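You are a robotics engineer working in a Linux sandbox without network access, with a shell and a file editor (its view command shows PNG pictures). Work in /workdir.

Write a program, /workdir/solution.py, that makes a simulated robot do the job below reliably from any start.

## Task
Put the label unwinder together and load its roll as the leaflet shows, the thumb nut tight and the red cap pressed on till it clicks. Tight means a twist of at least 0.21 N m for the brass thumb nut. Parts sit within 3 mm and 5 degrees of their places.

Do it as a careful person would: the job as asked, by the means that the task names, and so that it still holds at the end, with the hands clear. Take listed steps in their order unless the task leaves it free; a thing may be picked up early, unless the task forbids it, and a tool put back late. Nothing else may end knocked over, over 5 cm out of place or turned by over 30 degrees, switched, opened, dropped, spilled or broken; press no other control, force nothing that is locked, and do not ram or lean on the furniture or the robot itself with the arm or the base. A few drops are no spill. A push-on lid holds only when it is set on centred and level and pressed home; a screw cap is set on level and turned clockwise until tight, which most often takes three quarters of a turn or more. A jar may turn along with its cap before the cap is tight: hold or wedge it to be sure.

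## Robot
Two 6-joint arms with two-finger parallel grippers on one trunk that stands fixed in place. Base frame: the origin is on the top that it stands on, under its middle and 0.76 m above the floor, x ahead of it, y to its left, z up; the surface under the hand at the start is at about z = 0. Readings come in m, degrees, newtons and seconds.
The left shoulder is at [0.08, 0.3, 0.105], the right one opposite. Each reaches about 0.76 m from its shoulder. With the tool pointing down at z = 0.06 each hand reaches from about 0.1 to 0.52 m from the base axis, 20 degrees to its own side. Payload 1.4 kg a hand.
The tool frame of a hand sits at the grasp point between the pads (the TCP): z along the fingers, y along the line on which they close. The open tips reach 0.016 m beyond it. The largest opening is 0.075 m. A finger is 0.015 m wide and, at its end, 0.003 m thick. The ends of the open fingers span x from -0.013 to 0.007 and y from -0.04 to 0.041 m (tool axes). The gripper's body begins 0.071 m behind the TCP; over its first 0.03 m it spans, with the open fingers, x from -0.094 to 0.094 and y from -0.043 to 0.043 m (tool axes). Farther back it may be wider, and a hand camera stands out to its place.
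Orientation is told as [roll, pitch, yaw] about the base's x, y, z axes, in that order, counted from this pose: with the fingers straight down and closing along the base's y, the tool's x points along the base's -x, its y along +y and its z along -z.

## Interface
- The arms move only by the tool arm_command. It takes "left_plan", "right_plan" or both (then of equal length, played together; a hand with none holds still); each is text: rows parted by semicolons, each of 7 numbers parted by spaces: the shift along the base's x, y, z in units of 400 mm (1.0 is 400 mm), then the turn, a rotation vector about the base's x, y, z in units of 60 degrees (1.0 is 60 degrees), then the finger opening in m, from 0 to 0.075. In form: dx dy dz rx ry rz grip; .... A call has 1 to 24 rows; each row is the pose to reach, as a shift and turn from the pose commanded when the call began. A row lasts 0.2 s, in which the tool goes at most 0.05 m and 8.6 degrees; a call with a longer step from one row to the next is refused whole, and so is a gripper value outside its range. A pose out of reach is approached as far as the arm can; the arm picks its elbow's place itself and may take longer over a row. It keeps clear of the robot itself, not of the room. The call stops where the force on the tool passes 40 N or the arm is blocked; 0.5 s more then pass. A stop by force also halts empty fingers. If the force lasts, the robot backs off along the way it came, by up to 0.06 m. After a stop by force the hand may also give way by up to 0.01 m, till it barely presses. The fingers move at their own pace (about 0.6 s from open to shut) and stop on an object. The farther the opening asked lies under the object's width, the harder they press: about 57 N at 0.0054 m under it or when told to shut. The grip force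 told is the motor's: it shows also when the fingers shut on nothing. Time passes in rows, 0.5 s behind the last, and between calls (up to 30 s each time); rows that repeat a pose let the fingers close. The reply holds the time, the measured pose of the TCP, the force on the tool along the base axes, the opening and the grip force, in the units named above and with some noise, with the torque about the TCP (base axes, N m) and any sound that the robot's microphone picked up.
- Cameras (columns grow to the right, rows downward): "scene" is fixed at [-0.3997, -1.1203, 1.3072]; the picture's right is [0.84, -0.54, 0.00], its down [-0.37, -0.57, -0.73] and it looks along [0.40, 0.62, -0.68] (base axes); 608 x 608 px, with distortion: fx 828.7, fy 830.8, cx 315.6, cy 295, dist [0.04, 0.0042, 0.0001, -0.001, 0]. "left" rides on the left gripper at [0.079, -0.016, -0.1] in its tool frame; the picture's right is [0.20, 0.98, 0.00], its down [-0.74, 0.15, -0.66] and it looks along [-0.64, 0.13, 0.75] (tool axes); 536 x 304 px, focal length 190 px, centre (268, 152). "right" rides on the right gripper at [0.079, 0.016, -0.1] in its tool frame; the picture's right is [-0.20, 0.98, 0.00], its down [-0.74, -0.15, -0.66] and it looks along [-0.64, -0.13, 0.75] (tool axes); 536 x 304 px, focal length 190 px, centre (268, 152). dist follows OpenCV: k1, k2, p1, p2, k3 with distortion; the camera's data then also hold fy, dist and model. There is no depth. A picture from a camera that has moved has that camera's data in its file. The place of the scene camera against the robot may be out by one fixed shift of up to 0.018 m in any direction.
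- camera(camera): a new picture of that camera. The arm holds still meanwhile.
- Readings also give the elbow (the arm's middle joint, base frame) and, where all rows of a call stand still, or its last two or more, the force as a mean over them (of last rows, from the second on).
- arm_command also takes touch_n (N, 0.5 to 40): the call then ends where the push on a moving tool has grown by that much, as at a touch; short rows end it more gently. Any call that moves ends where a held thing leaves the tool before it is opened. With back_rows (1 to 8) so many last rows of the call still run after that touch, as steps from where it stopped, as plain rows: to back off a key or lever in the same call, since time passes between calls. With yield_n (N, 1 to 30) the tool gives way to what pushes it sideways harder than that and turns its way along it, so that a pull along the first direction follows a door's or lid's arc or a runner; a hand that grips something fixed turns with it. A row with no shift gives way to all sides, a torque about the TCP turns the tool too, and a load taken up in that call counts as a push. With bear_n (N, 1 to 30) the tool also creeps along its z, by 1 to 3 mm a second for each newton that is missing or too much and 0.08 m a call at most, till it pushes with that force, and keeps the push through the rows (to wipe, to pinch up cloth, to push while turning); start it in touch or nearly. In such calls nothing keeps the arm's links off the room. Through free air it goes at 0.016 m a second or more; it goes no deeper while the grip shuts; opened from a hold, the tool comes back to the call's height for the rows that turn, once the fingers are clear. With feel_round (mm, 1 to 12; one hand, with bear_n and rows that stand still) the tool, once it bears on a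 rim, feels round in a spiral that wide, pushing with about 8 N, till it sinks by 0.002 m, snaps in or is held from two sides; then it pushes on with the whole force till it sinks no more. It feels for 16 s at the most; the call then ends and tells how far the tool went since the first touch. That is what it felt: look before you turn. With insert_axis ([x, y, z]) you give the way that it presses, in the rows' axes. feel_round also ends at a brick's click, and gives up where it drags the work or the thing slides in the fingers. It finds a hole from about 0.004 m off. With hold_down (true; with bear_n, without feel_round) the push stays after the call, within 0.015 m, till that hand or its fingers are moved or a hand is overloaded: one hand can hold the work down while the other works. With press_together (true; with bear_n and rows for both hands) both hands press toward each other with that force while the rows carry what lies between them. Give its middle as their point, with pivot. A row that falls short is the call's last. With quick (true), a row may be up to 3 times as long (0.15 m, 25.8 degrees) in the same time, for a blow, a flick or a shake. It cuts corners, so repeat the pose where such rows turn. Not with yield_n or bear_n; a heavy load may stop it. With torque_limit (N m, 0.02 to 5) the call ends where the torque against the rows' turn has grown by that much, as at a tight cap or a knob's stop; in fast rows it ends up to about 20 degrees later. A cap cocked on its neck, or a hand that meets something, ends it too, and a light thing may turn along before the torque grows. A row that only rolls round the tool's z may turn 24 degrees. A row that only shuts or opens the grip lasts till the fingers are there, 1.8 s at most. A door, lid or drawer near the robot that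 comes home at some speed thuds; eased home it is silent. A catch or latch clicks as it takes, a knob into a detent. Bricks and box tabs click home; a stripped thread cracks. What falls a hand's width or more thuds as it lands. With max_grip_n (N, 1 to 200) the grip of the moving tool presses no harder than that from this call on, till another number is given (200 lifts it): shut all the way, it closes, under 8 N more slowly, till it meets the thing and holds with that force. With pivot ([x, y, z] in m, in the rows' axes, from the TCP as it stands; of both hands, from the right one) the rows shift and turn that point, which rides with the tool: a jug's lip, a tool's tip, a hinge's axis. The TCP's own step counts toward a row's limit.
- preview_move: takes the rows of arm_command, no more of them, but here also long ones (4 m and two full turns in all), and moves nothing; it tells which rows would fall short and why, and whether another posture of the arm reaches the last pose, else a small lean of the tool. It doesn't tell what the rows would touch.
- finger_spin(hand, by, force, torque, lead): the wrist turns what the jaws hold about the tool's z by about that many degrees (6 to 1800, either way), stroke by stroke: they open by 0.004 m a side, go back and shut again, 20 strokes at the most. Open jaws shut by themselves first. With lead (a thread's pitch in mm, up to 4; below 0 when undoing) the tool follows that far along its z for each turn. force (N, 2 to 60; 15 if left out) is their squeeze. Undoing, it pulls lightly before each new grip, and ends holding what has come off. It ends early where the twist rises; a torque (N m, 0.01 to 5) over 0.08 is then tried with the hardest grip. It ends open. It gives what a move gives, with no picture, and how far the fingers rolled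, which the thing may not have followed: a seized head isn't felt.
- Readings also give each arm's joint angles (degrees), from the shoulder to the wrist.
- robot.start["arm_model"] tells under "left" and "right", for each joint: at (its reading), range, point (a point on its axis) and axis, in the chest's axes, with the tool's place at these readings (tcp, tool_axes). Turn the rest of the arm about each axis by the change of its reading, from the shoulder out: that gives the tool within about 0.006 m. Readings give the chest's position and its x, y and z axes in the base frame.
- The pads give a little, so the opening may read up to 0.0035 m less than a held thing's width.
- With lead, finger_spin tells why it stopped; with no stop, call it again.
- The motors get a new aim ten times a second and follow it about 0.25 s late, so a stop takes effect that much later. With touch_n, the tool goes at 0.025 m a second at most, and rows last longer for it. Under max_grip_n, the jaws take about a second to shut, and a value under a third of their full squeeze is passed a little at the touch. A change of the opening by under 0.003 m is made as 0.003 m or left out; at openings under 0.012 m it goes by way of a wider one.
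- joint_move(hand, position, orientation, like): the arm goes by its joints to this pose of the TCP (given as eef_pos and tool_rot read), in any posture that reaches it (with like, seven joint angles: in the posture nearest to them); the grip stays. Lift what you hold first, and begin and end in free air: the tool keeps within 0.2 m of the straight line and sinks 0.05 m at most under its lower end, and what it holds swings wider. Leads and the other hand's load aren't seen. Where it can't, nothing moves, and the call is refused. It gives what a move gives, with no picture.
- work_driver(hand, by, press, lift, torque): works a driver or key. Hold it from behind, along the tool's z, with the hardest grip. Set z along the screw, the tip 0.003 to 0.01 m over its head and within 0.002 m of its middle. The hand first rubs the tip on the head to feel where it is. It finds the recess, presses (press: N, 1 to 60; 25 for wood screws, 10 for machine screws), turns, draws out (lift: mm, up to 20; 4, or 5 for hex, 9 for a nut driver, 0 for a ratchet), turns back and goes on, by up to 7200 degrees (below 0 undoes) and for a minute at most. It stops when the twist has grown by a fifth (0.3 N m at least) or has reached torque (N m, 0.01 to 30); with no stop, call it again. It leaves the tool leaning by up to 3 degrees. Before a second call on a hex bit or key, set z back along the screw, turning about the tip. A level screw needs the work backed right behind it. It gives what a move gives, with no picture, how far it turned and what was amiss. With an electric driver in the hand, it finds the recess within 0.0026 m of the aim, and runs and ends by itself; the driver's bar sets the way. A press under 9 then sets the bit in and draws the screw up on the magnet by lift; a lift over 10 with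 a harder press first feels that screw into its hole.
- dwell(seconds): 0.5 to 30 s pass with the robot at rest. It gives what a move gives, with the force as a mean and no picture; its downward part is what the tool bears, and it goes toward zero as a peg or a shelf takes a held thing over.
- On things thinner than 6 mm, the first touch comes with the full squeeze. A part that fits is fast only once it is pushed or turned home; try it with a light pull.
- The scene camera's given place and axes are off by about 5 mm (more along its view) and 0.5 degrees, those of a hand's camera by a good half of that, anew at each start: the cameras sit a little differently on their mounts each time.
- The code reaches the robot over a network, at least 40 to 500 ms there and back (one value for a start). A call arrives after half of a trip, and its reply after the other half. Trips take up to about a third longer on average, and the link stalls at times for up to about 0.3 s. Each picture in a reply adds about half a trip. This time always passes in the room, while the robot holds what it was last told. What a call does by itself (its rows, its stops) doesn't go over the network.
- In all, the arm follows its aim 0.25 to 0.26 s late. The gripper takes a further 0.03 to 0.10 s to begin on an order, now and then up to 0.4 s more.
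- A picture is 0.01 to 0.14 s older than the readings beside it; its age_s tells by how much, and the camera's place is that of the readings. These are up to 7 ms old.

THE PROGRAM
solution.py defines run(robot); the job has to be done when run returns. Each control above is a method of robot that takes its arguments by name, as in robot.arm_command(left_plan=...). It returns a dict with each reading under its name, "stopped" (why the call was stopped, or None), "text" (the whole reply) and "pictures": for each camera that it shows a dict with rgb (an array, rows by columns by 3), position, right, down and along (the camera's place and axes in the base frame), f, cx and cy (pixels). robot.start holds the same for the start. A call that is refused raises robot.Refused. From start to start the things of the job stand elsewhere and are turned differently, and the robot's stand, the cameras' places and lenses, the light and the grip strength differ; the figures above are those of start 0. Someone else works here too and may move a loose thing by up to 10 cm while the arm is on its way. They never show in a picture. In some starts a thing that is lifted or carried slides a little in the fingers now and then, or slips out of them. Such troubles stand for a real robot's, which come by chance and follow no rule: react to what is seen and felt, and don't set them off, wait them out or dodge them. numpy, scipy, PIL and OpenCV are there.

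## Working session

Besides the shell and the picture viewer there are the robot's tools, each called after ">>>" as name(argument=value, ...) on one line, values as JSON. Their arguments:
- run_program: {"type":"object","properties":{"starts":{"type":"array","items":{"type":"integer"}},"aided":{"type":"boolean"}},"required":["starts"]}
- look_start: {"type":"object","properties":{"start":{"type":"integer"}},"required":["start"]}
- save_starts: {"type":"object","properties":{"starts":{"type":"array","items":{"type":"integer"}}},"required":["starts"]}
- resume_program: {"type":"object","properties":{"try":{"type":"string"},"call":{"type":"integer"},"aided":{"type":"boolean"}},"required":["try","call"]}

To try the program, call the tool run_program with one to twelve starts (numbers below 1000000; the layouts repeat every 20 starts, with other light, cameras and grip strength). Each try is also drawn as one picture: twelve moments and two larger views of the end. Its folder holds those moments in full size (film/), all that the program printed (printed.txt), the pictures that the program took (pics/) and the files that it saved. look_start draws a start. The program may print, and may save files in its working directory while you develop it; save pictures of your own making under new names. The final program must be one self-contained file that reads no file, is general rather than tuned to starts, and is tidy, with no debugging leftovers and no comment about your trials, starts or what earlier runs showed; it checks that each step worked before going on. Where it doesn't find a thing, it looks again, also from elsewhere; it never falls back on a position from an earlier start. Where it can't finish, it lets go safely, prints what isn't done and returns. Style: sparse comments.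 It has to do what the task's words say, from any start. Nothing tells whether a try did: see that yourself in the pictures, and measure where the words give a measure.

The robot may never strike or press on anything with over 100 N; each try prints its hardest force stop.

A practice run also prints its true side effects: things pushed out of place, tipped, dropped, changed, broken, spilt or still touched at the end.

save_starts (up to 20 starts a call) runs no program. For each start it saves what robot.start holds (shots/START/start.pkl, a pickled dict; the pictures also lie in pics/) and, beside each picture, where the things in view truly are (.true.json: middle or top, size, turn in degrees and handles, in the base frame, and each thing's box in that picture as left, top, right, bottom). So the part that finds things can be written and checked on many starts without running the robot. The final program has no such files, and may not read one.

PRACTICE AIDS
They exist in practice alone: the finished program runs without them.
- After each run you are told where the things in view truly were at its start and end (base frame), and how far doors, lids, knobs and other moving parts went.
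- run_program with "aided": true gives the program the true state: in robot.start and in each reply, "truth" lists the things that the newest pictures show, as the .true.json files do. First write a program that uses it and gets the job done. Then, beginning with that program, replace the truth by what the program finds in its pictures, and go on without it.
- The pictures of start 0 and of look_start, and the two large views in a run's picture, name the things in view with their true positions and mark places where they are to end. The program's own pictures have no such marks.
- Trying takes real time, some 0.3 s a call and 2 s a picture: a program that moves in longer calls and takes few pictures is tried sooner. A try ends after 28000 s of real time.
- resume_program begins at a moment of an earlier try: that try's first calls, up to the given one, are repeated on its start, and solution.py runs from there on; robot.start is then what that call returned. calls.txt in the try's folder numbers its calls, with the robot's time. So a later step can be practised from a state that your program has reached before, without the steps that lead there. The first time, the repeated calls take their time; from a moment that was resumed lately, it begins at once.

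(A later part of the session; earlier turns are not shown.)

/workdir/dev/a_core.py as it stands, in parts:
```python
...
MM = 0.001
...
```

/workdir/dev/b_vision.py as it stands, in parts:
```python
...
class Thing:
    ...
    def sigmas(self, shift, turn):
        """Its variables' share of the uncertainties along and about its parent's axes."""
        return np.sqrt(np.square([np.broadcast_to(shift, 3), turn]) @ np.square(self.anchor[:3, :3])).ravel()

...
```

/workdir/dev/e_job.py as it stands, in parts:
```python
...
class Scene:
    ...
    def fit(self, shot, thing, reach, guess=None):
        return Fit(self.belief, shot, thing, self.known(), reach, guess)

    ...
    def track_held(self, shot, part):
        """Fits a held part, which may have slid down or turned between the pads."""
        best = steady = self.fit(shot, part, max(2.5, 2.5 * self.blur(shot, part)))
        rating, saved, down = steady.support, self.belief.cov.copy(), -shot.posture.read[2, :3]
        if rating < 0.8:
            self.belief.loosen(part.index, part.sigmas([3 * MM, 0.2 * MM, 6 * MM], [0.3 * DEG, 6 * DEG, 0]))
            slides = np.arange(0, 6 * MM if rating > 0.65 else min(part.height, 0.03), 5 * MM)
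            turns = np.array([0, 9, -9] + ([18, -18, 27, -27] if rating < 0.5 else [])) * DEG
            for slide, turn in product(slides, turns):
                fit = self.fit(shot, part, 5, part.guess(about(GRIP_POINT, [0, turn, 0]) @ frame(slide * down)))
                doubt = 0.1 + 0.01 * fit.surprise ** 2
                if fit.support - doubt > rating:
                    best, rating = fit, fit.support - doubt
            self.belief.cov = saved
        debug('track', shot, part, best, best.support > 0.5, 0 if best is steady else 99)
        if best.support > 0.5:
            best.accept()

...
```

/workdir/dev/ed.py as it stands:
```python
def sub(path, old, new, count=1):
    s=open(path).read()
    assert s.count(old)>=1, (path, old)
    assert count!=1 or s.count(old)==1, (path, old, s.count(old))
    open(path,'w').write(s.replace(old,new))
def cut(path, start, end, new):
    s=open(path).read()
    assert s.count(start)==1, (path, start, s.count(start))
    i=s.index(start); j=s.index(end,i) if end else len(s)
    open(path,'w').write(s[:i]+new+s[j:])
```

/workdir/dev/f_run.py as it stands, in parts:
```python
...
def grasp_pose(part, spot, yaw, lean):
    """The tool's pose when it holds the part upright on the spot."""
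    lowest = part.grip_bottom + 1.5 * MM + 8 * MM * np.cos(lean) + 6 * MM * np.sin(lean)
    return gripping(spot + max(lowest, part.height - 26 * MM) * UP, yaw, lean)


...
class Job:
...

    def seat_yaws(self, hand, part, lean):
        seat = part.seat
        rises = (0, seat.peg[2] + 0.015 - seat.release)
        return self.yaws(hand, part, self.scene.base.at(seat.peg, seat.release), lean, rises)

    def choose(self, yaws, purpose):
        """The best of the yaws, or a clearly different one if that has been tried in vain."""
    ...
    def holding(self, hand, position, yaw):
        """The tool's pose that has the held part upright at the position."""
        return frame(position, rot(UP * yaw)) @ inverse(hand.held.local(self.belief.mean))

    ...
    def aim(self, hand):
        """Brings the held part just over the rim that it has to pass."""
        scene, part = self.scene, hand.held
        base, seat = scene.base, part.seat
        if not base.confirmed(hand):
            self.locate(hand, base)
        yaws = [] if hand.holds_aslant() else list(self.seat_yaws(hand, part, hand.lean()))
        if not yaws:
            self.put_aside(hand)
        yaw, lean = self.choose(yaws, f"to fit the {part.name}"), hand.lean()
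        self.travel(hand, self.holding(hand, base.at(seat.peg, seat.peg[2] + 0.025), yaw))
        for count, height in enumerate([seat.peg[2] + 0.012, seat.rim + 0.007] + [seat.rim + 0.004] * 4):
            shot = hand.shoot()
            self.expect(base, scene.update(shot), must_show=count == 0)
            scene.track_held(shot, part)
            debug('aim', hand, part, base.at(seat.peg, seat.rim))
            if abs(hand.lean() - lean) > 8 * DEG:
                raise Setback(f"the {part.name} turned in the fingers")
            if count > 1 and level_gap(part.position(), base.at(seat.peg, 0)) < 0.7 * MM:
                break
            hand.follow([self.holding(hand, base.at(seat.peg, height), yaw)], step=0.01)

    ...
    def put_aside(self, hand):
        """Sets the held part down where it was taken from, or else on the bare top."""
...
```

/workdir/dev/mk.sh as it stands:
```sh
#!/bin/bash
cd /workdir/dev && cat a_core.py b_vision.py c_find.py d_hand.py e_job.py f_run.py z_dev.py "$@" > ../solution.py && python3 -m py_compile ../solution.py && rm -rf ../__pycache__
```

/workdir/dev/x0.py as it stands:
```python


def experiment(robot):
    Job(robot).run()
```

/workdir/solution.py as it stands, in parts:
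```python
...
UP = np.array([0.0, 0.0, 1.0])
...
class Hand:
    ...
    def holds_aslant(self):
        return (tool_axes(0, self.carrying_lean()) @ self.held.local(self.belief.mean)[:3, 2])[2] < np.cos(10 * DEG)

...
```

```bash
cd /workdir/dev && python3 - <<'E'
from ed import *
sub('e_job.py','doubt = 0.1 + 0.01 * fit.surprise ** 2','doubt = 0.07 + 0.025 * fit.surprise')
sub('e_job.py','part.sigmas([3 * MM, 0.2 * MM, 6 * MM]','part.sigmas([4 * MM, 0.2 * MM, 6 * MM]')
E
./mk.sh x0.py; (python3 t42.py ../runs/030_start6[0-5] > /tmp/a0 & python3 t42.py ../runs/030_start6[6-9] ../runs/030_start7* > /tmp/a1; wait; cat /tmp/a0 /tmp/a1)
```

```text
030_start60 | 23s | 8 | 103 brake  0.92->0.77 su0.7 [-1, 0, 0] 0/0.5 | 421 guide  0.50->0.95 su5.0 [3, 0, 20] 0/16.8 | 424 guide  0.60->0.85 su0.6 [2, 0, 21] 1/23.2 | 426 guide  0.62->0.84 su3.9 [6, 0, 18] 9/28.9 | 428 guide  0.68->0.93 su2.1 [10, 0, 17] 18/29.2 | 430 guide  0.69->0.92 su1.2 [10, 0, 15] 23/31.3 | 432 guide  0.66->0.91 su1.1 [13, 0, 12] 27/31.9 | 442 guide  0.56->0.89 su3.0 [17, 0, 7] 36/32.6
030_start61 | 10s | 1 | 420 guide  0.87->0.68 su0.8 [0, 0, 0] 2/2.4
030_start62 | 11s | 2 | 103 brake  0.76->0.56 su0.7 [-1, 0, 0] 0/0.7 | 453 guide  0.69->0.79 su0.4 [-1, 0, 1] 1/0.6
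030_start63 | 8s | 0
030_start64 | 18s | 1 | 109 brake  0.83->0.67 su0.4 [0, 0, 0] 1/0.9
030_start65 | 7s | 1 | 464 guide  0.81->0.72 su1.0 [-1, 0, 2] 3/3.7
030_start66 | 10s | 5 | 77 brake  0.65->0.76 su0.9 [-2, 0, 0] 1/0. | 244 thumb  0.65->0.65 su1.6 [-2, 0, 0] 1/0.6 | 246 thumb  0.76->0.76 su1.3 [-2, 0, 0] 1/1.1 | 249 thumb  0.71->0.72 su1.2 [-2, 0, 0] 2/1.5 | 251 thumb  0.76->0.76 su0.9 [-2, 0, 0] 2/1.8
030_start67 | 12s | 0
030_start68 | 7s | 0
030_start69 | 11s | 0
030_start70 | 12s | 0
030_start71 | 6s | 6 | 81 brake  0.77->0.77 su1.6 [-1, 0, -1] -0/-0.5 | 83 brake  0.77->0.78 su0.6 [-1, 0, -1] -1/-0.5 | 85 brake  0.82->0.81 su2.0 [-1, 0, -1] 0/0. | 87 brake  0.86->0.86 su1.5 [-1, 0, -1] 0/0.4 | 89 brake  0.84->0.85 su1.2 [-1, 0, -1] 1/0.6 | 102 brake  0.91->0.75 su0.7 [-1, 0, -1] 1/0.7
```

```bash
cd /workdir/dev && (python3 t42.py ../runs/020_start* > /tmp/a0 & python3 t42.py $(ls -d ../runs/028_start* | grep -v start35) > /tmp/a1; wait; cat /tmp/a0 /tmp/a1 | cut -c1-330)
```

```text
028_start20 | 9s | 0
028_start21 | 10s | 0
028_start28 | 8s | 1 | 186 label  0.84->0.68 su2.7 [0, 0, 0] 0/-0.3
028_start30 | 11s | 2 | 73 brake  0.93->0.77 su0.7 [0, 0, -1] 1/1.3 | 430 guide  0.88->0.70 su0.9 [-1, 0, 0] 2/3.3
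028_start32 | 9s | 1 | 82 brake  0.83->0.67 su0.4 [-1, 0, 0] 0/0.4
028_start33 | 10s | 0
028_start37 | 7s | 3 | 75 brake  0.91->0.72 su0.5 [-1, -1, 0] 0/0.8 | 180 label  0.85->0.70 su3.5 [-1, -1, -1] -2/0.4 | 272 thumb  0.82->0.87 su0.4 [0, 0, -2] -1/1.
028_start42 | 11s | 0
028_start44 | 18s | 4 | 62 brake  0.75->0.82 su0.5 [-1, 0, 1] 1/0.6 | 64 brake  0.74->0.81 su0.3 [-1, 0, 1] 1/0.6 | 66 brake  0.71->0.76 su0.8 [-1, 0, 1] 1/0.7 | 287 orange 0.86->0.66 su1.1 [0, 0, 0] -0/-0.8
028_start47 | 14s | 0
028_start59 | 15s | 15 | 56 brake  0.84->0.85 su1.4 [0, 0, 2] 0/0.2 | 58 brake  0.79->0.77 su0.9 [0, 0, 2] 0/0.3 | 61 brake  0.72->0.72 su1.0 [0, 0, 2] 0/0.6 | 63 brake  0.75->0.75 su0.9 [0, 0, 2] 1/0.8 | 65 brake  0.78->0.78 su0.7 [0, 0, 2] 1/1. | 67 brake  0.78->0.79 su0.5 [-1, 0, 2] 1/1. | 80 brake  0.85->0.71 su0.6 [-1, 0, 2Traceback (most recent call last):
  File "/workdir/dev/t42.py", line 21, in <module>
    H.held=None; H.note(log[k][2]); pic=dict(log[n][2]['pictures'][side]); pic['rgb']=cv2.imread(pics[cams.index(n)])[:,:,::-1]; shot=Shot(pic,H)
                                                                                                 ~~~~^^^^^^^^^^^^^^^
IndexError: list index out of range
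```

```bash
cd /workdir/dev && python3 - <<'E'
from ed import *
sub('f_run.py','''    def seat_yaws(self, hand, part, lean):
        seat = part.seat
        rises = (0, seat.peg[2] + 0.015 - seat.release)
''','''    def seat_yaws(self, hand, part, lean, slid=0.0):
        seat = part.seat
        rises = (0, seat.peg[2] + max(0.015, 0.01 + slid) - seat.release)
''')
sub('f_run.py','''        yaws = [] if hand.holds_aslant() else list(self.seat_yaws(hand, part, hand.lean()))
        if not yaws:
            self.put_aside(hand)
        yaw, lean = self.choose(yaws, f"to fit the {part.name}"), hand.lean()
''','''        lean = hand.lean()
        slid = (self.holding(hand, UP, 0) - grasp_pose(part, UP, 0, lean))[2, 3]
        yaws = [] if hand.holds_aslant() else list(self.seat_yaws(hand, part, lean, slid))
        if not yaws:
            self.put_aside(hand)
        yaw = self.choose(yaws, f"to fit the {part.name}")
''')
E
./mk.sh x0.py && cp ../solution.py /tmp/sol031.py; du -sh ../runs; df -h /workdir | tail -1
```

```text
5.9G	../runs
/dev/vda        252G  8.0G   74G  10% /
```

>>> run_program(starts=[72,73,74,75,76,77,78,79,80,81,82,83])

```text
start 72: the program ran to its end; ended at 944 s after 529 calls; force stops 0; side effects: none; picture: runs/031_start72/film.png
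truly, at the start (base frame, m): unwinder base middle [0.229, -0.216, 0.053], turned 60.0 degrees; brake collar middle [0.231, -0.566, 0.01], turned -83.0 degrees; blue hub flange middle [0.318, 0.094, 0.017], turned -72.0 degrees; blank label roll middle [0.321, -0.559, 0.025], turned -83.0 degrees; orange top flange middle [0.44, 0.132, 0.013], turned -72.0 degrees; guide roller middle [0.337, -0.643, 0.029], turned -83.0 degrees; brass thumb nut middle [0.266, -0.642, 0.012], turned -83.0 degrees; red post cap middle [0.206, -0.634, 0.012], turned -83.0 degrees; left end divider middle [0.445, 0.294, 0.045], turned -91.0 degrees; status card middle [0.188, -0.785, 0.033], turned -90.0 degrees; flange tray middle [0.379, 0.113, 0.005], turned -72.0 degrees; in-progress sign stand middle [0.249, -0.785, 0.026], turned -90.0 degrees; unwinder parts tray middle [0.271, -0.606, 0.01], turned -83.0 degrees; status card middle [0.602, 0.179, 0.033], turned -91.0 degrees; tall carton middle [0.317, 0.545, 0.143], turned -97.0 degrees; pending sign stand middle [0.663, 0.178, 0.026], turned -91.0 degrees
truly, at the end (base frame, m): unwinder base middle [0.229, -0.216, 0.053], turned 60.0 degrees; blue hub flange middle [0.213, -0.247, 0.039], turned -71.0 degrees; blank label roll middle [0.213, -0.247, 0.05], turned -41.0 degrees; orange top flange middle [0.212, -0.247, 0.079], turned 167.0 degrees; guide roller middle [0.281, -0.167, 0.051], turned -44.0 degrees; brass thumb nut middle [0.212, -0.247, 0.096], turned -7.0 degrees; red post cap middle [0.28, -0.167, 0.086], turned 10.0 degrees; left end divider middle [0.445, 0.294, 0.045], turned -91.0 degrees; tall carton middle [0.317, 0.545, 0.143], turned -97.0 degrees; unwinder parts tray middle [0.271, -0.606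, 0.01], turned -83.0 degrees; flange tray middle [0.379, 0.113, 0.005], turned -72.0 degrees; label unwinder leaflet middle [0.469, -0.255, 0.133], turned -96.0 degrees; status card middle [0.188, -0.785, 0.033], turned -90.0 degrees; in-progress sign stand middle [0.249, -0.785, 0.026], turned -90.0 degrees; status card middle [0.602, 0.179, 0.033], turned -91.0 degrees; status card middle [0.388, -0.785, 0.033], turned -90.0 degrees
The unwinder is assembled.

start 73: the program ran to its end; ended at 847 s after 463 calls; force stops 0; side effects: none; picture: runs/031_start73/film.png
truly, at the start (base frame, m): unwinder base middle [0.21, -0.048, 0.053], turned 180.0 degrees; brake collar middle [0.313, -0.396, 0.01], turned -94.0 degrees; blue hub flange middle [0.271, 0.262, 0.017], turned -88.0 degrees; blank label roll middle [0.402, -0.407, 0.025], turned -94.0 degrees; orange top flange middle [0.399, 0.267, 0.013], turned -88.0 degrees; guide roller middle [0.402, -0.492, 0.029], turned -94.0 degrees; brass thumb nut middle [0.332, -0.477, 0.012], turned -94.0 degrees; red post cap middle [0.276, -0.458, 0.012], turned -94.0 degrees; flange tray middle [0.335, 0.265, 0.005], turned -88.0 degrees; unwinder parts tray middle [0.345, -0.443, 0.01], turned -94.0 degrees; status card middle [0.238, -0.635, 0.033], turned -90.0 degrees; in-progress sign stand middle [0.299, -0.635, 0.026], turned -90.0 degrees; left end divider middle [0.495, 0.444, 0.045], turned -91.0 degrees; status card middle [0.438, -0.635, 0.033], turned -90.0 degrees; status card middle [0.652, 0.329, 0.033], turned -91.0 degrees; done sign stand middle [0.499, -0.635, 0.026], turned -90.0 degrees
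truly, at the end (base frame, m): unwinder base middle [0.21, -0.048, 0.053], turned 180.0 degrees; blue hub flange middle [0.245, -0.049, 0.039], turned -140.0 degrees; blank label roll middle [0.245, -0.049, 0.05], turned -64.0 degrees; orange top flange middle [0.245, -0.049, 0.079], turned -145.0 degrees; guide roller middle [0.141, -0.028, 0.051], turned 7.0 degrees; brass thumb nut middle [0.245, -0.048, 0.096], turned -43.0 degrees; red post cap middle [0.142, -0.028, 0.086], turned 13.0 degrees; flange tray middle [0.335, 0.265, 0.005], turned -88.0 degrees; unwinder parts tray middle [0.345, -0.442, 0.01], turned -93.0 degrees; status card middle [0.238, -0.635, 0.033], turned -90.0 degrees; in-progress sign stand middle [0.299, -0.635, 0.026], turned -90.0 degrees; left end divider middle [0.495, 0.444, 0.045], turned -91.0 degrees; status card middle [0.438, -0.635, 0.033], turned -90.0 degrees; done sign stand middle [0.499, -0.635, 0.026], turned -90.0 degrees; tall carton middle [0.367, 0.695, 0.143], turned -97.0 degrees; status card middle [0.652, 0.329, 0.033], turned -91.0 degrees
The unwinder is assembled.

start 74: the program ran to its end; ended at 735 s after 484 calls; force stops 0; side effects: none; picture: runs/031_start74/film.png
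truly, at the start (base frame, m): unwinder base middle [0.2, -0.008, 0.053], turned 177.0 degrees; brake collar middle [0.316, -0.306, 0.01], turned -69.0 degrees; blue hub flange middle [0.285, 0.386, 0.017], turned -89.0 degrees; blank label roll middle [0.402, -0.279, 0.025], turned -69.0 degrees; orange top flange middle [0.413, 0.388, 0.013], turned -89.0 degrees; guide roller middle [0.437, -0.357, 0.029], turned -69.0 degrees; brass thumb nut middle [0.368, -0.372, 0.012], turned -69.0 degrees; red post cap middle [0.308, -0.379, 0.012], turned -69.0 degrees; unwinder parts tray middle [0.365, -0.336, 0.01], turned -69.0 degrees; flange tray middle [0.349, 0.387, 0.005], turned -89.0 degrees; label unwinder leaflet middle [0.528, 0.033, 0.133], turned -74.0 degrees; status card middle [0.438, -0.535, 0.033], turned -90.0 degrees; done sign stand middle [0.499, -0.535, 0.026], turned -90.0 degrees; in-progress sign stand middle [0.299, -0.535, 0.026], turned -90.0 degrees; status card middle [0.238, -0.535, 0.033], turned -90.0 degrees; spare lane divider middle [0.515, -0.625, 0.045], turned -90.0 degrees
truly, at the end (base frame, m): unwinder base middle [0.2, -0.008, 0.053], turned 177.0 degrees; blue hub flange middle [0.236, -0.01, 0.039], turned -162.0 degrees; blank label roll middle [0.236, -0.009, 0.05], turned -15.0 degrees; orange top flange middle [0.235, -0.01, 0.079], turned -163.0 degrees; guide roller middle [0.134, 0.016, 0.051], turned -49.0 degrees; brass thumb nut middle [0.235, -0.01, 0.096], turned -13.0 degrees; red post cap middle [0.134, 0.016, 0.086], turned 27.0 degrees; status card middle [0.238, -0.535, 0.033], turned -90.0 degrees; in-progress sign stand middle [0.299, -0.535, 0.026], turned -90.0 degrees; flange tray middle [0.349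, 0.387, 0.005], turned -89.0 degrees; unwinder parts tray middle [0.364, -0.338, 0.01], turned -69.0 degrees; status card middle [0.438, -0.535, 0.033], turned -90.0 degrees; done sign stand middle [0.499, -0.535, 0.026], turned -90.0 degrees; left end divider middle [0.495, 0.544, 0.045], turned -91.0 degrees; label unwinder leaflet middle [0.528, 0.033, 0.133], turned -74.0 degrees; spare lane divider middle [0.515, -0.625, 0.045], turned -90.0 degrees
The unwinder is assembled.

start 75: the program ran to its end; ended at 876 s after 449 calls; force stops 0; side effects: none; picture: runs/031_start75/film.png
truly, at the start (base frame, m): unwinder base middle [0.205, -0.145, 0.053], turned -63.0 degrees; brake collar middle [0.258, -0.427, 0.01], turned -88.0 degrees; blue hub flange middle [0.259, 0.218, 0.017], turned -90.0 degrees; blank label roll middle [0.348, -0.429, 0.025], turned -88.0 degrees; orange top flange middle [0.387, 0.217, 0.013], turned -90.0 degrees; guide roller middle [0.356, -0.514, 0.029], turned -88.0 degrees; brass thumb nut middle [0.286, -0.506, 0.012], turned -88.0 degrees; red post cap middle [0.228, -0.493, 0.012], turned -88.0 degrees; left end divider middle [0.445, 0.394, 0.045], turned -91.0 degrees; unwinder parts tray middle [0.295, -0.471, 0.01], turned -88.0 degrees; flange tray middle [0.323, 0.218, 0.005], turned -90.0 degrees; status card middle [0.188, -0.685, 0.033], turned -90.0 degrees; in-progress sign stand middle [0.249, -0.685, 0.026], turned -90.0 degrees; status card middle [0.602, 0.279, 0.033], turned -91.0 degrees; status card middle [0.388, -0.685, 0.033], turned -90.0 degrees; pending sign stand middle [0.663, 0.278, 0.026], turned -91.0 degrees
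truly, at the end (base frame, m): unwinder base middle [0.205, -0.145, 0.053], turned -63.0 degrees; blue hub flange middle [0.189, -0.114, 0.039], turned -161.0 degrees; blank label roll middle [0.19, -0.114, 0.05], turned -4.0 degrees; orange top flange middle [0.188, -0.114, 0.079], turned -170.0 degrees; guide roller middle [0.218, -0.215, 0.051], turned -20.0 degrees; brass thumb nut middle [0.189, -0.114, 0.096], turned -37.0 degrees; red post cap middle [0.217, -0.215, 0.086], turned -7.0 degrees; flange tray middle [0.323, 0.217, 0.005], turned -90.0 degrees; unwinder parts tray middle [0.294, -0.47, 0.01], turned -89.0 degrees; left end divider middle [0.445, 0.394, 0.045], turned -91.0 degrees; status card middle [0.188, -0.685, 0.033], turned -90.0 degrees; in-progress sign stand middle [0.249, -0.685, 0.026], turned -90.0 degrees; status card middle [0.388, -0.685, 0.033], turned -90.0 degrees; done sign stand middle [0.449, -0.685, 0.026], turned -90.0 degrees; label unwinder leaflet middle [0.492, -0.107, 0.133], turned -86.0 degrees
The unwinder is assembled.

start 76: the program ran to its end; ended at 869 s after 503 calls; force stops 0; side effects: none; picture: runs/031_start76/film.png
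truly, at the start (base frame, m): unwinder base middle [0.337, -0.051, 0.053], turned -47.0 degrees; brake collar middle [0.405, -0.369, 0.01], turned -85.0 degrees; blue hub flange middle [0.299, 0.255, 0.017], turned -96.0 degrees; blank label roll middle [0.495, -0.367, 0.025], turned -85.0 degrees; orange top flange middle [0.427, 0.243, 0.013], turned -96.0 degrees; guide roller middle [0.506, -0.452, 0.029], turned -85.0 degrees; brass thumb nut middle [0.436, -0.447, 0.012], turned -85.0 degrees; red post cap middle [0.377, -0.437, 0.012], turned -85.0 degrees; flange tray middle [0.363, 0.249, 0.005], turned -96.0 degrees; status card middle [0.238, -0.635, 0.033], turned -90.0 degrees; in-progress sign stand middle [0.299, -0.635, 0.026], turned -90.0 degrees; left end divider middle [0.495, 0.444, 0.045], turned -91.0 degrees; unwinder parts tray middle [0.443, -0.412, 0.01], turned -85.0 degrees; status card middle [0.438, -0.635, 0.033], turned -90.0 degrees; status card middle [0.652, 0.329, 0.033], turned -91.0 degrees; done sign stand middle [0.499, -0.635, 0.026], turned -90.0 degrees
truly, at the end (base frame, m): unwinder base middle [0.337, -0.051, 0.053], turned -47.0 degrees; blue hub flange middle [0.313, -0.025, 0.039], turned -138.0 degrees; blank label roll middle [0.314, -0.025, 0.05], turned 11.0 degrees; orange top flange middle [0.313, -0.026, 0.079], turned -136.0 degrees; guide roller middle [0.37, -0.114, 0.051], turned -39.0 degrees; brass thumb nut middle [0.313, -0.025, 0.096], turned -14.0 degrees; red post cap middle [0.369, -0.114, 0.086], turned -32.0 degrees; flange tray middle [0.363, 0.249, 0.005], turned -96.0 degrees; status card middle [0.238, -0.635, 0.033], turned -90.0 degrees; in-progress sign stand middle [0.299, -0.635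, 0.026], turned -90.0 degrees; unwinder parts tray middle [0.442, -0.413, 0.01], turned -86.0 degrees; left end divider middle [0.495, 0.444, 0.045], turned -91.0 degrees; status card middle [0.438, -0.635, 0.033], turned -90.0 degrees; done sign stand middle [0.499, -0.635, 0.026], turned -90.0 degrees; tall carton middle [0.367, 0.695, 0.143], turned -97.0 degrees; status card middle [0.652, 0.329, 0.033], turned -91.0 degrees
The unwinder is assembled.

start 77: the program ran to its end; ended at 773 s after 483 calls; force stops 0; side effects: none; picture: runs/031_start77/film.png
truly, at the start (base frame, m): unwinder base middle [0.284, -0.059, 0.053], turned 91.0 degrees; brake collar middle [0.433, -0.367, 0.01], turned -89.0 degrees; blue hub flange middle [0.268, 0.277, 0.017], turned -93.0 degrees; blank label roll middle [0.523, -0.371, 0.025], turned -89.0 degrees; orange top flange middle [0.396, 0.27, 0.013], turned -93.0 degrees; guide roller middle [0.529, -0.456, 0.029], turned -89.0 degrees; brass thumb nut middle [0.459, -0.447, 0.012], turned -89.0 degrees; red post cap middle [0.401, -0.433, 0.012], turned -89.0 degrees; flange tray middle [0.332, 0.273, 0.005], turned -93.0 degrees; unwinder parts tray middle [0.469, -0.412, 0.01], turned -89.0 degrees; left end divider middle [0.495, 0.444, 0.045], turned -91.0 degrees; label unwinder leaflet middle [0.497, -0.068, 0.133], turned -80.0 degrees; status card middle [0.652, 0.329, 0.033], turned -91.0 degrees; pending sign stand middle [0.713, 0.328, 0.026], turned -91.0 degrees; status card middle [0.438, -0.635, 0.033], turned -90.0 degrees; done sign stand middle [0.499, -0.635, 0.026], turned -90.0 degrees
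truly, at the end (base frame, m): unwinder base middle [0.284, -0.059, 0.053], turned 91.0 degrees; blue hub flange middle [0.284, -0.094, 0.039], turned -124.0 degrees; blank label roll middle [0.285, -0.093, 0.05], turned -37.0 degrees; orange top flange middle [0.285, -0.094, 0.079], turned -149.0 degrees; guide roller middle [0.303, 0.009, 0.051], turned -58.0 degrees; brass thumb nut middle [0.284, -0.094, 0.096], turned 7.0 degrees; flange tray middle [0.332, 0.274, 0.005], turned -93.0 degrees; status card middle [0.238, -0.635, 0.033], turned -90.0 degrees; in-progress sign stand middle [0.299, -0.635, 0.026], turned -90.0 degrees; left end divider middle [0.495, 0.444, 0.045], turned -91.0 degrees; unwinder parts tray middle [0.466, -0.411, 0.01], turned -89.0 degrees; status card middle [0.438, -0.635, 0.033], turned -90.0 degrees; done sign stand middle [0.499, -0.635, 0.026], turned -90.0 degrees
The unwinder is assembled.

start 78: the program ran to its end; ended at 883 s after 547 calls; force stops 0; side effects: none; picture: runs/031_start78/film.png
truly, at the start (base frame, m): unwinder base middle [0.285, -0.255, 0.053], turned 104.0 degrees; brake collar middle [0.388, -0.524, 0.01], turned -97.0 degrees; blue hub flange middle [0.269, 0.145, 0.017], turned -90.0 degrees; blank label roll middle [0.477, -0.54, 0.025], turned -97.0 degrees; orange top flange middle [0.397, 0.145, 0.013], turned -90.0 degrees; guide roller middle [0.472, -0.625, 0.029], turned -97.0 degrees; brass thumb nut middle [0.403, -0.607, 0.012], turned -97.0 degrees; red post cap middle [0.347, -0.585, 0.012], turned -97.0 degrees; left end divider middle [0.495, 0.294, 0.045], turned -91.0 degrees; status card middle [0.238, -0.785, 0.033], turned -90.0 degrees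; flange tray middle [0.333, 0.145, 0.005], turned -90.0 degrees; in-progress sign stand middle [0.299, -0.785, 0.026], turned -90.0 degrees; unwinder parts tray middle [0.417, -0.573, 0.01], turned -97.0 degrees; tall carton middle [0.367, 0.545, 0.143], turned -97.0 degrees; status card middle [0.652, 0.179, 0.033], turned -91.0 degrees; status card middle [0.438, -0.785, 0.033], turned -90.0 degrees
truly, at the end (base frame, m): unwinder base middle [0.285, -0.255, 0.053], turned 104.0 degrees; blue hub flange middle [0.293, -0.289, 0.039], turned -165.0 degrees; blank label roll middle [0.293, -0.289, 0.05], turned -64.0 degrees; orange top flange middle [0.293, -0.289, 0.079], turned -176.0 degrees; guide roller middle [0.288, -0.184, 0.051], turned -32.0 degrees; brass thumb nut middle [0.293, -0.289, 0.096], turned -1.0 degrees; red post cap middle [0.288, -0.184, 0.086], turned -25.0 degrees; flange tray middle [0.333, 0.145, 0.005], turned -90.0 degrees; left end divider middle [0.495, 0.294, 0.045], turned -91.0 degrees; unwinder parts tray middle [0.42, -0.567, 0.01], turned -98.0 degrees; status card middle [0.238, -0.785, 0.033], turned -90.0 degrees; in-progress sign stand middle [0.299, -0.785, 0.026], turned -90.0 degrees; status card middle [0.652, 0.179, 0.033], turned -91.0 degrees
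The unwinder is assembled.

start 79: the program ran to its end; ended at 820 s after 480 calls; force stops 0; side effects: none; picture: runs/031_start79/film.png
truly, at the start (base frame, m): unwinder base middle [0.211, -0.051, 0.053], turned 38.0 degrees; brake collar middle [0.224, -0.345, 0.01], turned -89.0 degrees; blue hub flange middle [0.241, 0.334, 0.017], turned -105.0 degrees; blank label roll middle [0.314, -0.348, 0.025], turned -89.0 degrees; orange top flange middle [0.365, 0.3, 0.013], turned -105.0 degrees; guide roller middle [0.321, -0.432, 0.029], turned -89.0 degrees; brass thumb nut middle [0.251, -0.424, 0.012], turned -89.0 degrees; red post cap middle [0.192, -0.41, 0.012], turned -89.0 degrees; unwinder parts tray middle [0.26, -0.389, 0.01], turned -89.0 degrees; flange tray middle [0.303, 0.317, 0.005], turned -105.0 degrees; in-progress sign stand middle [0.249, -0.585, 0.026], turned -90.0 degrees; status card middle [0.188, -0.585, 0.033], turned -90.0 degrees; status card middle [0.388, -0.585, 0.033], turned -90.0 degrees; done sign stand middle [0.449, -0.585, 0.026], turned -90.0 degrees; left end divider middle [0.445, 0.494, 0.045], turned -91.0 degrees; status card middle [0.602, 0.379, 0.033], turned -91.0 degrees
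truly, at the end (base frame, m): unwinder base middle [0.211, -0.051, 0.053], turned 38.0 degrees; blue hub flange middle [0.184, -0.071, 0.039], turned 151.0 degrees; orange top flange middle [0.184, -0.071, 0.079], turned 143.0 degrees; guide roller middle [0.278, -0.025, 0.051], turned -14.0 degrees; brass thumb nut middle [0.183, -0.072, 0.096], turned -28.0 degrees; red post cap middle [0.277, -0.025, 0.086], turned 8.0 degrees; flange tray middle [0.303, 0.317, 0.005], turned -105.0 degrees; unwinder parts tray middle [0.264, -0.386, 0.01], turned -90.0 degrees; status card middle [0.188, -0.585, 0.033], turned -90.0 degrees; in-progress sign stand middle [0.249, -0.585, 0.026], turned -90.0 degrees; status card middle [0.388, -0.585, 0.033], turned -90.0 degrees; left end divider middle [0.445, 0.494, 0.045], turned -91.0 degrees; done sign stand middle [0.449, -0.585, 0.026], turned -90.0 degrees; spare lane divider middle [0.465, -0.675, 0.045], turned -90.0 degrees; status card middle [0.602, 0.379, 0.033], turned -91.0 degrees; spare lane divider middle [0.465, -0.725, 0.045], turned -90.0 degrees
The unwinder is assembled.

start 80: the program ran to its end; ended at 884 s after 518 calls; force stops 0; side effects: none; picture: runs/031_start80/film.png
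truly, at the start (base frame, m): unwinder base middle [0.178, 0.052, 0.053], turned 20.0 degrees; brake collar middle [0.398, -0.303, 0.01], turned -79.0 degrees; blue hub flange middle [0.333, 0.404, 0.017], turned -92.0 degrees; blank label roll middle [0.488, -0.291, 0.025], turned -79.0 degrees; orange top flange middle [0.46, 0.399, 0.013], turned -92.0 degrees; guide roller middle [0.509, -0.373, 0.029], turned -79.0 degrees; brass thumb nut middle [0.438, -0.377, 0.012], turned -79.0 degrees; red post cap middle [0.378, -0.373, 0.012], turned -79.0 degrees; unwinder parts tray middle [0.441, -0.341, 0.01], turned -79.0 degrees; flange tray middle [0.396, 0.402, 0.005], turned -92.0 degrees; status card middle [0.438, -0.535, 0.033], turned -90.0 degrees; done sign stand middle [0.499, -0.535, 0.026], turned -90.0 degrees; in-progress sign stand middle [0.299, -0.535, 0.026], turned -90.0 degrees; left end divider middle [0.495, 0.544, 0.045], turned -91.0 degrees; status card middle [0.652, 0.429, 0.033], turned -91.0 degrees; status card middle [0.238, -0.535, 0.033], turned -90.0 degrees
truly, at the end (base frame, m): unwinder base middle [0.155, 0.12, 0.053], turned 18.0 degrees; blue hub flange middle [0.121, 0.109, 0.039], turned 150.0 degrees; blank label roll middle [0.12, 0.11, 0.05], turned -28.0 degrees; orange top flange middle [0.121, 0.109, 0.079], turned 105.0 degrees; guide roller middle [0.226, 0.123, 0.051], turned -3.0 degrees; brass thumb nut middle [0.121, 0.109, 0.096], turned -3.0 degrees; red post cap middle [0.225, 0.122, 0.086], turned 1.0 degrees; status card middle [0.238, -0.535, 0.033], turned -90.0 degrees; in-progress sign stand middle [0.299, -0.535, 0.026], turned -90.0 degrees; flange tray middle [0.396, 0.402, 0.005], turned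 -92.0 degrees; status card middle [0.438, -0.535, 0.033], turned -90.0 degrees; unwinder parts tray middle [0.442, -0.336, 0.01], turned -81.0 degrees; done sign stand middle [0.499, -0.535, 0.026], turned -90.0 degrees; left end divider middle [0.495, 0.544, 0.045], turned -91.0 degrees; spare lane divider middle [0.515, -0.625, 0.045], turned -90.0 degrees; label unwinder leaflet middle [0.569, 0.044, 0.133], turned -83.0 degrees
The unwinder is assembled.

start 81: the program ran to its end; ended at 861 s after 462 calls; force stops 0; side effects: none; picture: runs/031_start81/film.png
truly, at the start (base frame, m): unwinder base middle [0.215, -0.009, 0.053], turned -145.0 degrees; brake collar middle [0.288, -0.288, 0.01], turned -77.0 degrees; blue hub flange middle [0.31, 0.357, 0.017], turned -84.0 degrees; blank label roll middle [0.376, -0.272, 0.025], turned -77.0 degrees; orange top flange middle [0.437, 0.369, 0.013], turned -84.0 degrees; guide roller middle [0.401, -0.354, 0.029], turned -77.0 degrees; brass thumb nut middle [0.33, -0.36, 0.012], turned -77.0 degrees; red post cap middle [0.27, -0.359, 0.012], turned -77.0 degrees; flange tray middle [0.374, 0.363, 0.005], turned -84.0 degrees; unwinder parts tray middle [0.332, -0.324, 0.01], turned -77.0 degrees; status card middle [0.438, -0.535, 0.033], turned -90.0 degrees; done sign stand middle [0.499, -0.535, 0.026], turned -90.0 degrees; in-progress sign stand middle [0.299, -0.535, 0.026], turned -90.0 degrees; left end divider middle [0.495, 0.544, 0.045], turned -91.0 degrees; status card middle [0.652, 0.429, 0.033], turned -91.0 degrees; label unwinder leaflet middle [0.574, 0.041, 0.133], turned -88.0 degrees
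truly, at the end (base frame, m): unwinder base middle [0.215, -0.009, 0.053], turned -145.0 degrees; blue hub flange middle [0.244, 0.011, 0.039], turned -157.0 degrees; blank label roll middle [0.244, 0.011, 0.05], turned -22.0 degrees; orange top flange middle [0.244, 0.011, 0.079], turned -154.0 degrees; guide roller middle [0.149, -0.032, 0.051], turned -1.0 degrees; brass thumb nut middle [0.244, 0.011, 0.096], turned 11.0 degrees; red post cap middle [0.148, -0.033, 0.086], turned 10.0 degrees; status card middle [0.238, -0.535, 0.033], turned -90.0 degrees; in-progress sign stand middle [0.299, -0.535, 0.026], turned -90.0 degrees; flange tray middle [0.374, 0.363, 0.005], turned -84.0 degrees; unwinder parts tray middle [0.331, -0.323, 0.01], turned -77.0 degrees; status card middle [0.438, -0.535, 0.033], turned -90.0 degrees; done sign stand middle [0.499, -0.535, 0.026], turned -90.0 degrees; left end divider middle [0.495, 0.544, 0.045], turned -91.0 degrees; spare lane divider middle [0.515, -0.625, 0.045], turned -90.0 degrees; label unwinder leaflet middle [0.574, 0.041, 0.133], turned -88.0 degrees
The unwinder is assembled.

start 82: the program ran to its end; ended at 844 s after 549 calls; force stops 0; side effects: none; picture: runs/031_start82/film.png
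truly, at the start (base frame, m): unwinder base middle [0.258, -0.152, 0.053], turned 79.0 degrees; brake collar middle [0.228, -0.433, 0.01], turned -94.0 degrees; blue hub flange middle [0.293, 0.243, 0.017], turned -103.0 degrees; blank label roll middle [0.317, -0.445, 0.025], turned -94.0 degrees; orange top flange middle [0.418, 0.215, 0.013], turned -103.0 degrees; guide roller middle [0.316, -0.53, 0.029], turned -94.0 degrees; brass thumb nut middle [0.247, -0.515, 0.012], turned -94.0 degrees; red post cap middle [0.19, -0.496, 0.012], turned -94.0 degrees; unwinder parts tray middle [0.259, -0.481, 0.01], turned -94.0 degrees; flange tray middle [0.356, 0.229, 0.005], turned -103.0 degrees; left end divider middle [0.445, 0.394, 0.045], turned -91.0 degrees; status card middle [0.188, -0.685, 0.033], turned -90.0 degrees; status card middle [0.602, 0.279, 0.033], turned -91.0 degrees; in-progress sign stand middle [0.249, -0.685, 0.026], turned -90.0 degrees; pending sign stand middle [0.663, 0.278, 0.026], turned -91.0 degrees; status card middle [0.388, -0.685, 0.033], turned -90.0 degrees
truly, at the end (base frame, m): unwinder base middle [0.258, -0.152, 0.053], turned 79.0 degrees; blue hub flange middle [0.252, -0.187, 0.039], turned 173.0 degrees; blank label roll middle [0.252, -0.188, 0.05], turned -22.0 degrees; orange top flange middle [0.252, -0.187, 0.079], turned 149.0 degrees; brass thumb nut middle [0.252, -0.187, 0.096], turned -3.0 degrees; unwinder parts tray middle [0.259, -0.481, 0.01], turned -94.0 degrees; flange tray middle [0.356, 0.229, 0.005], turned -103.0 degrees; left end divider middle [0.445, 0.394, 0.045], turned -91.0 degrees; status card middle [0.188, -0.685, 0.033], turned -90.0 degrees; in-progress sign stand middle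 [0.249, -0.685, 0.026], turned -90.0 degrees; status card middle [0.388, -0.685, 0.033], turned -90.0 degrees; tall carton middle [0.317, 0.645, 0.143], turned -97.0 degrees; status card middle [0.602, 0.279, 0.033], turned -91.0 degrees; done sign stand middle [0.449, -0.685, 0.026], turned -90.0 degrees; pending sign stand middle [0.663, 0.278, 0.026], turned -91.0 degrees; label unwinder leaflet middle [0.522, -0.146, 0.133], turned -82.0 degrees
The unwinder is assembled.

start 83: the program ran to its end; ended at 833 s after 491 calls; force stops 0; side effects: none; picture: runs/031_start83/film.png
truly, at the start (base frame, m): unwinder base middle [0.188, -0.141, 0.053], turned -14.0 degrees; brake collar middle [0.378, -0.515, 0.01], turned -83.0 degrees; blue hub flange middle [0.289, 0.188, 0.017], turned -84.0 degrees; blank label roll middle [0.468, -0.509, 0.025], turned -83.0 degrees; orange top flange middle [0.416, 0.202, 0.013], turned -84.0 degrees; guide roller middle [0.483, -0.593, 0.029], turned -83.0 degrees; brass thumb nut middle [0.412, -0.591, 0.012], turned -83.0 degrees; red post cap middle [0.353, -0.583, 0.012], turned -83.0 degrees; left end divider middle [0.495, 0.344, 0.045], turned -91.0 degrees; flange tray middle [0.353, 0.195, 0.005], turned -84.0 degrees; status card middle [0.238, -0.735, 0.033], turned -90.0 degrees; unwinder parts tray middle [0.418, -0.555, 0.01], turned -83.0 degrees; in-progress sign stand middle [0.299, -0.735, 0.026], turned -90.0 degrees; status card middle [0.652, 0.229, 0.033], turned -91.0 degrees; tall carton middle [0.367, 0.595, 0.143], turned -97.0 degrees; pending sign stand middle [0.713, 0.228, 0.026], turned -91.0 degrees
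truly, at the end (base frame, m): unwinder base middle [0.188, -0.141, 0.053], turned -14.0 degrees; blue hub flange middle [0.154, -0.131, 0.039], turned -157.0 degrees; blank label roll middle [0.154, -0.131, 0.05], turned -15.0 degrees; orange top flange middle [0.155, -0.132, 0.079], turned -167.0 degrees; guide roller middle [0.249, -0.177, 0.051], turned -15.0 degrees; brass thumb nut middle [0.154, -0.132, 0.096], turned 77.0 degrees; red post cap middle [0.249, -0.177, 0.086], turned -6.0 degrees; flange tray middle [0.353, 0.195, 0.005], turned -83.0 degrees; left end divider middle [0.495, 0.344, 0.045], turned -91.0 degrees; unwinder parts tray middle [0.418, -0.552, 0.01], turned -84.0 degrees; tall carton middle [0.367, 0.595, 0.143], turned -97.0 degrees; status card middle [0.238, -0.735, 0.033], turned -90.0 degrees; in-progress sign stand middle [0.299, -0.735, 0.026], turned -90.0 degrees; label unwinder leaflet middle [0.495, -0.199, 0.133], turned -97.0 degrees; status card middle [0.438, -0.735, 0.033], turned -90.0 degrees; status card middle [0.652, 0.229, 0.033], turned -91.0 degrees
The unwinder is assembled.
```

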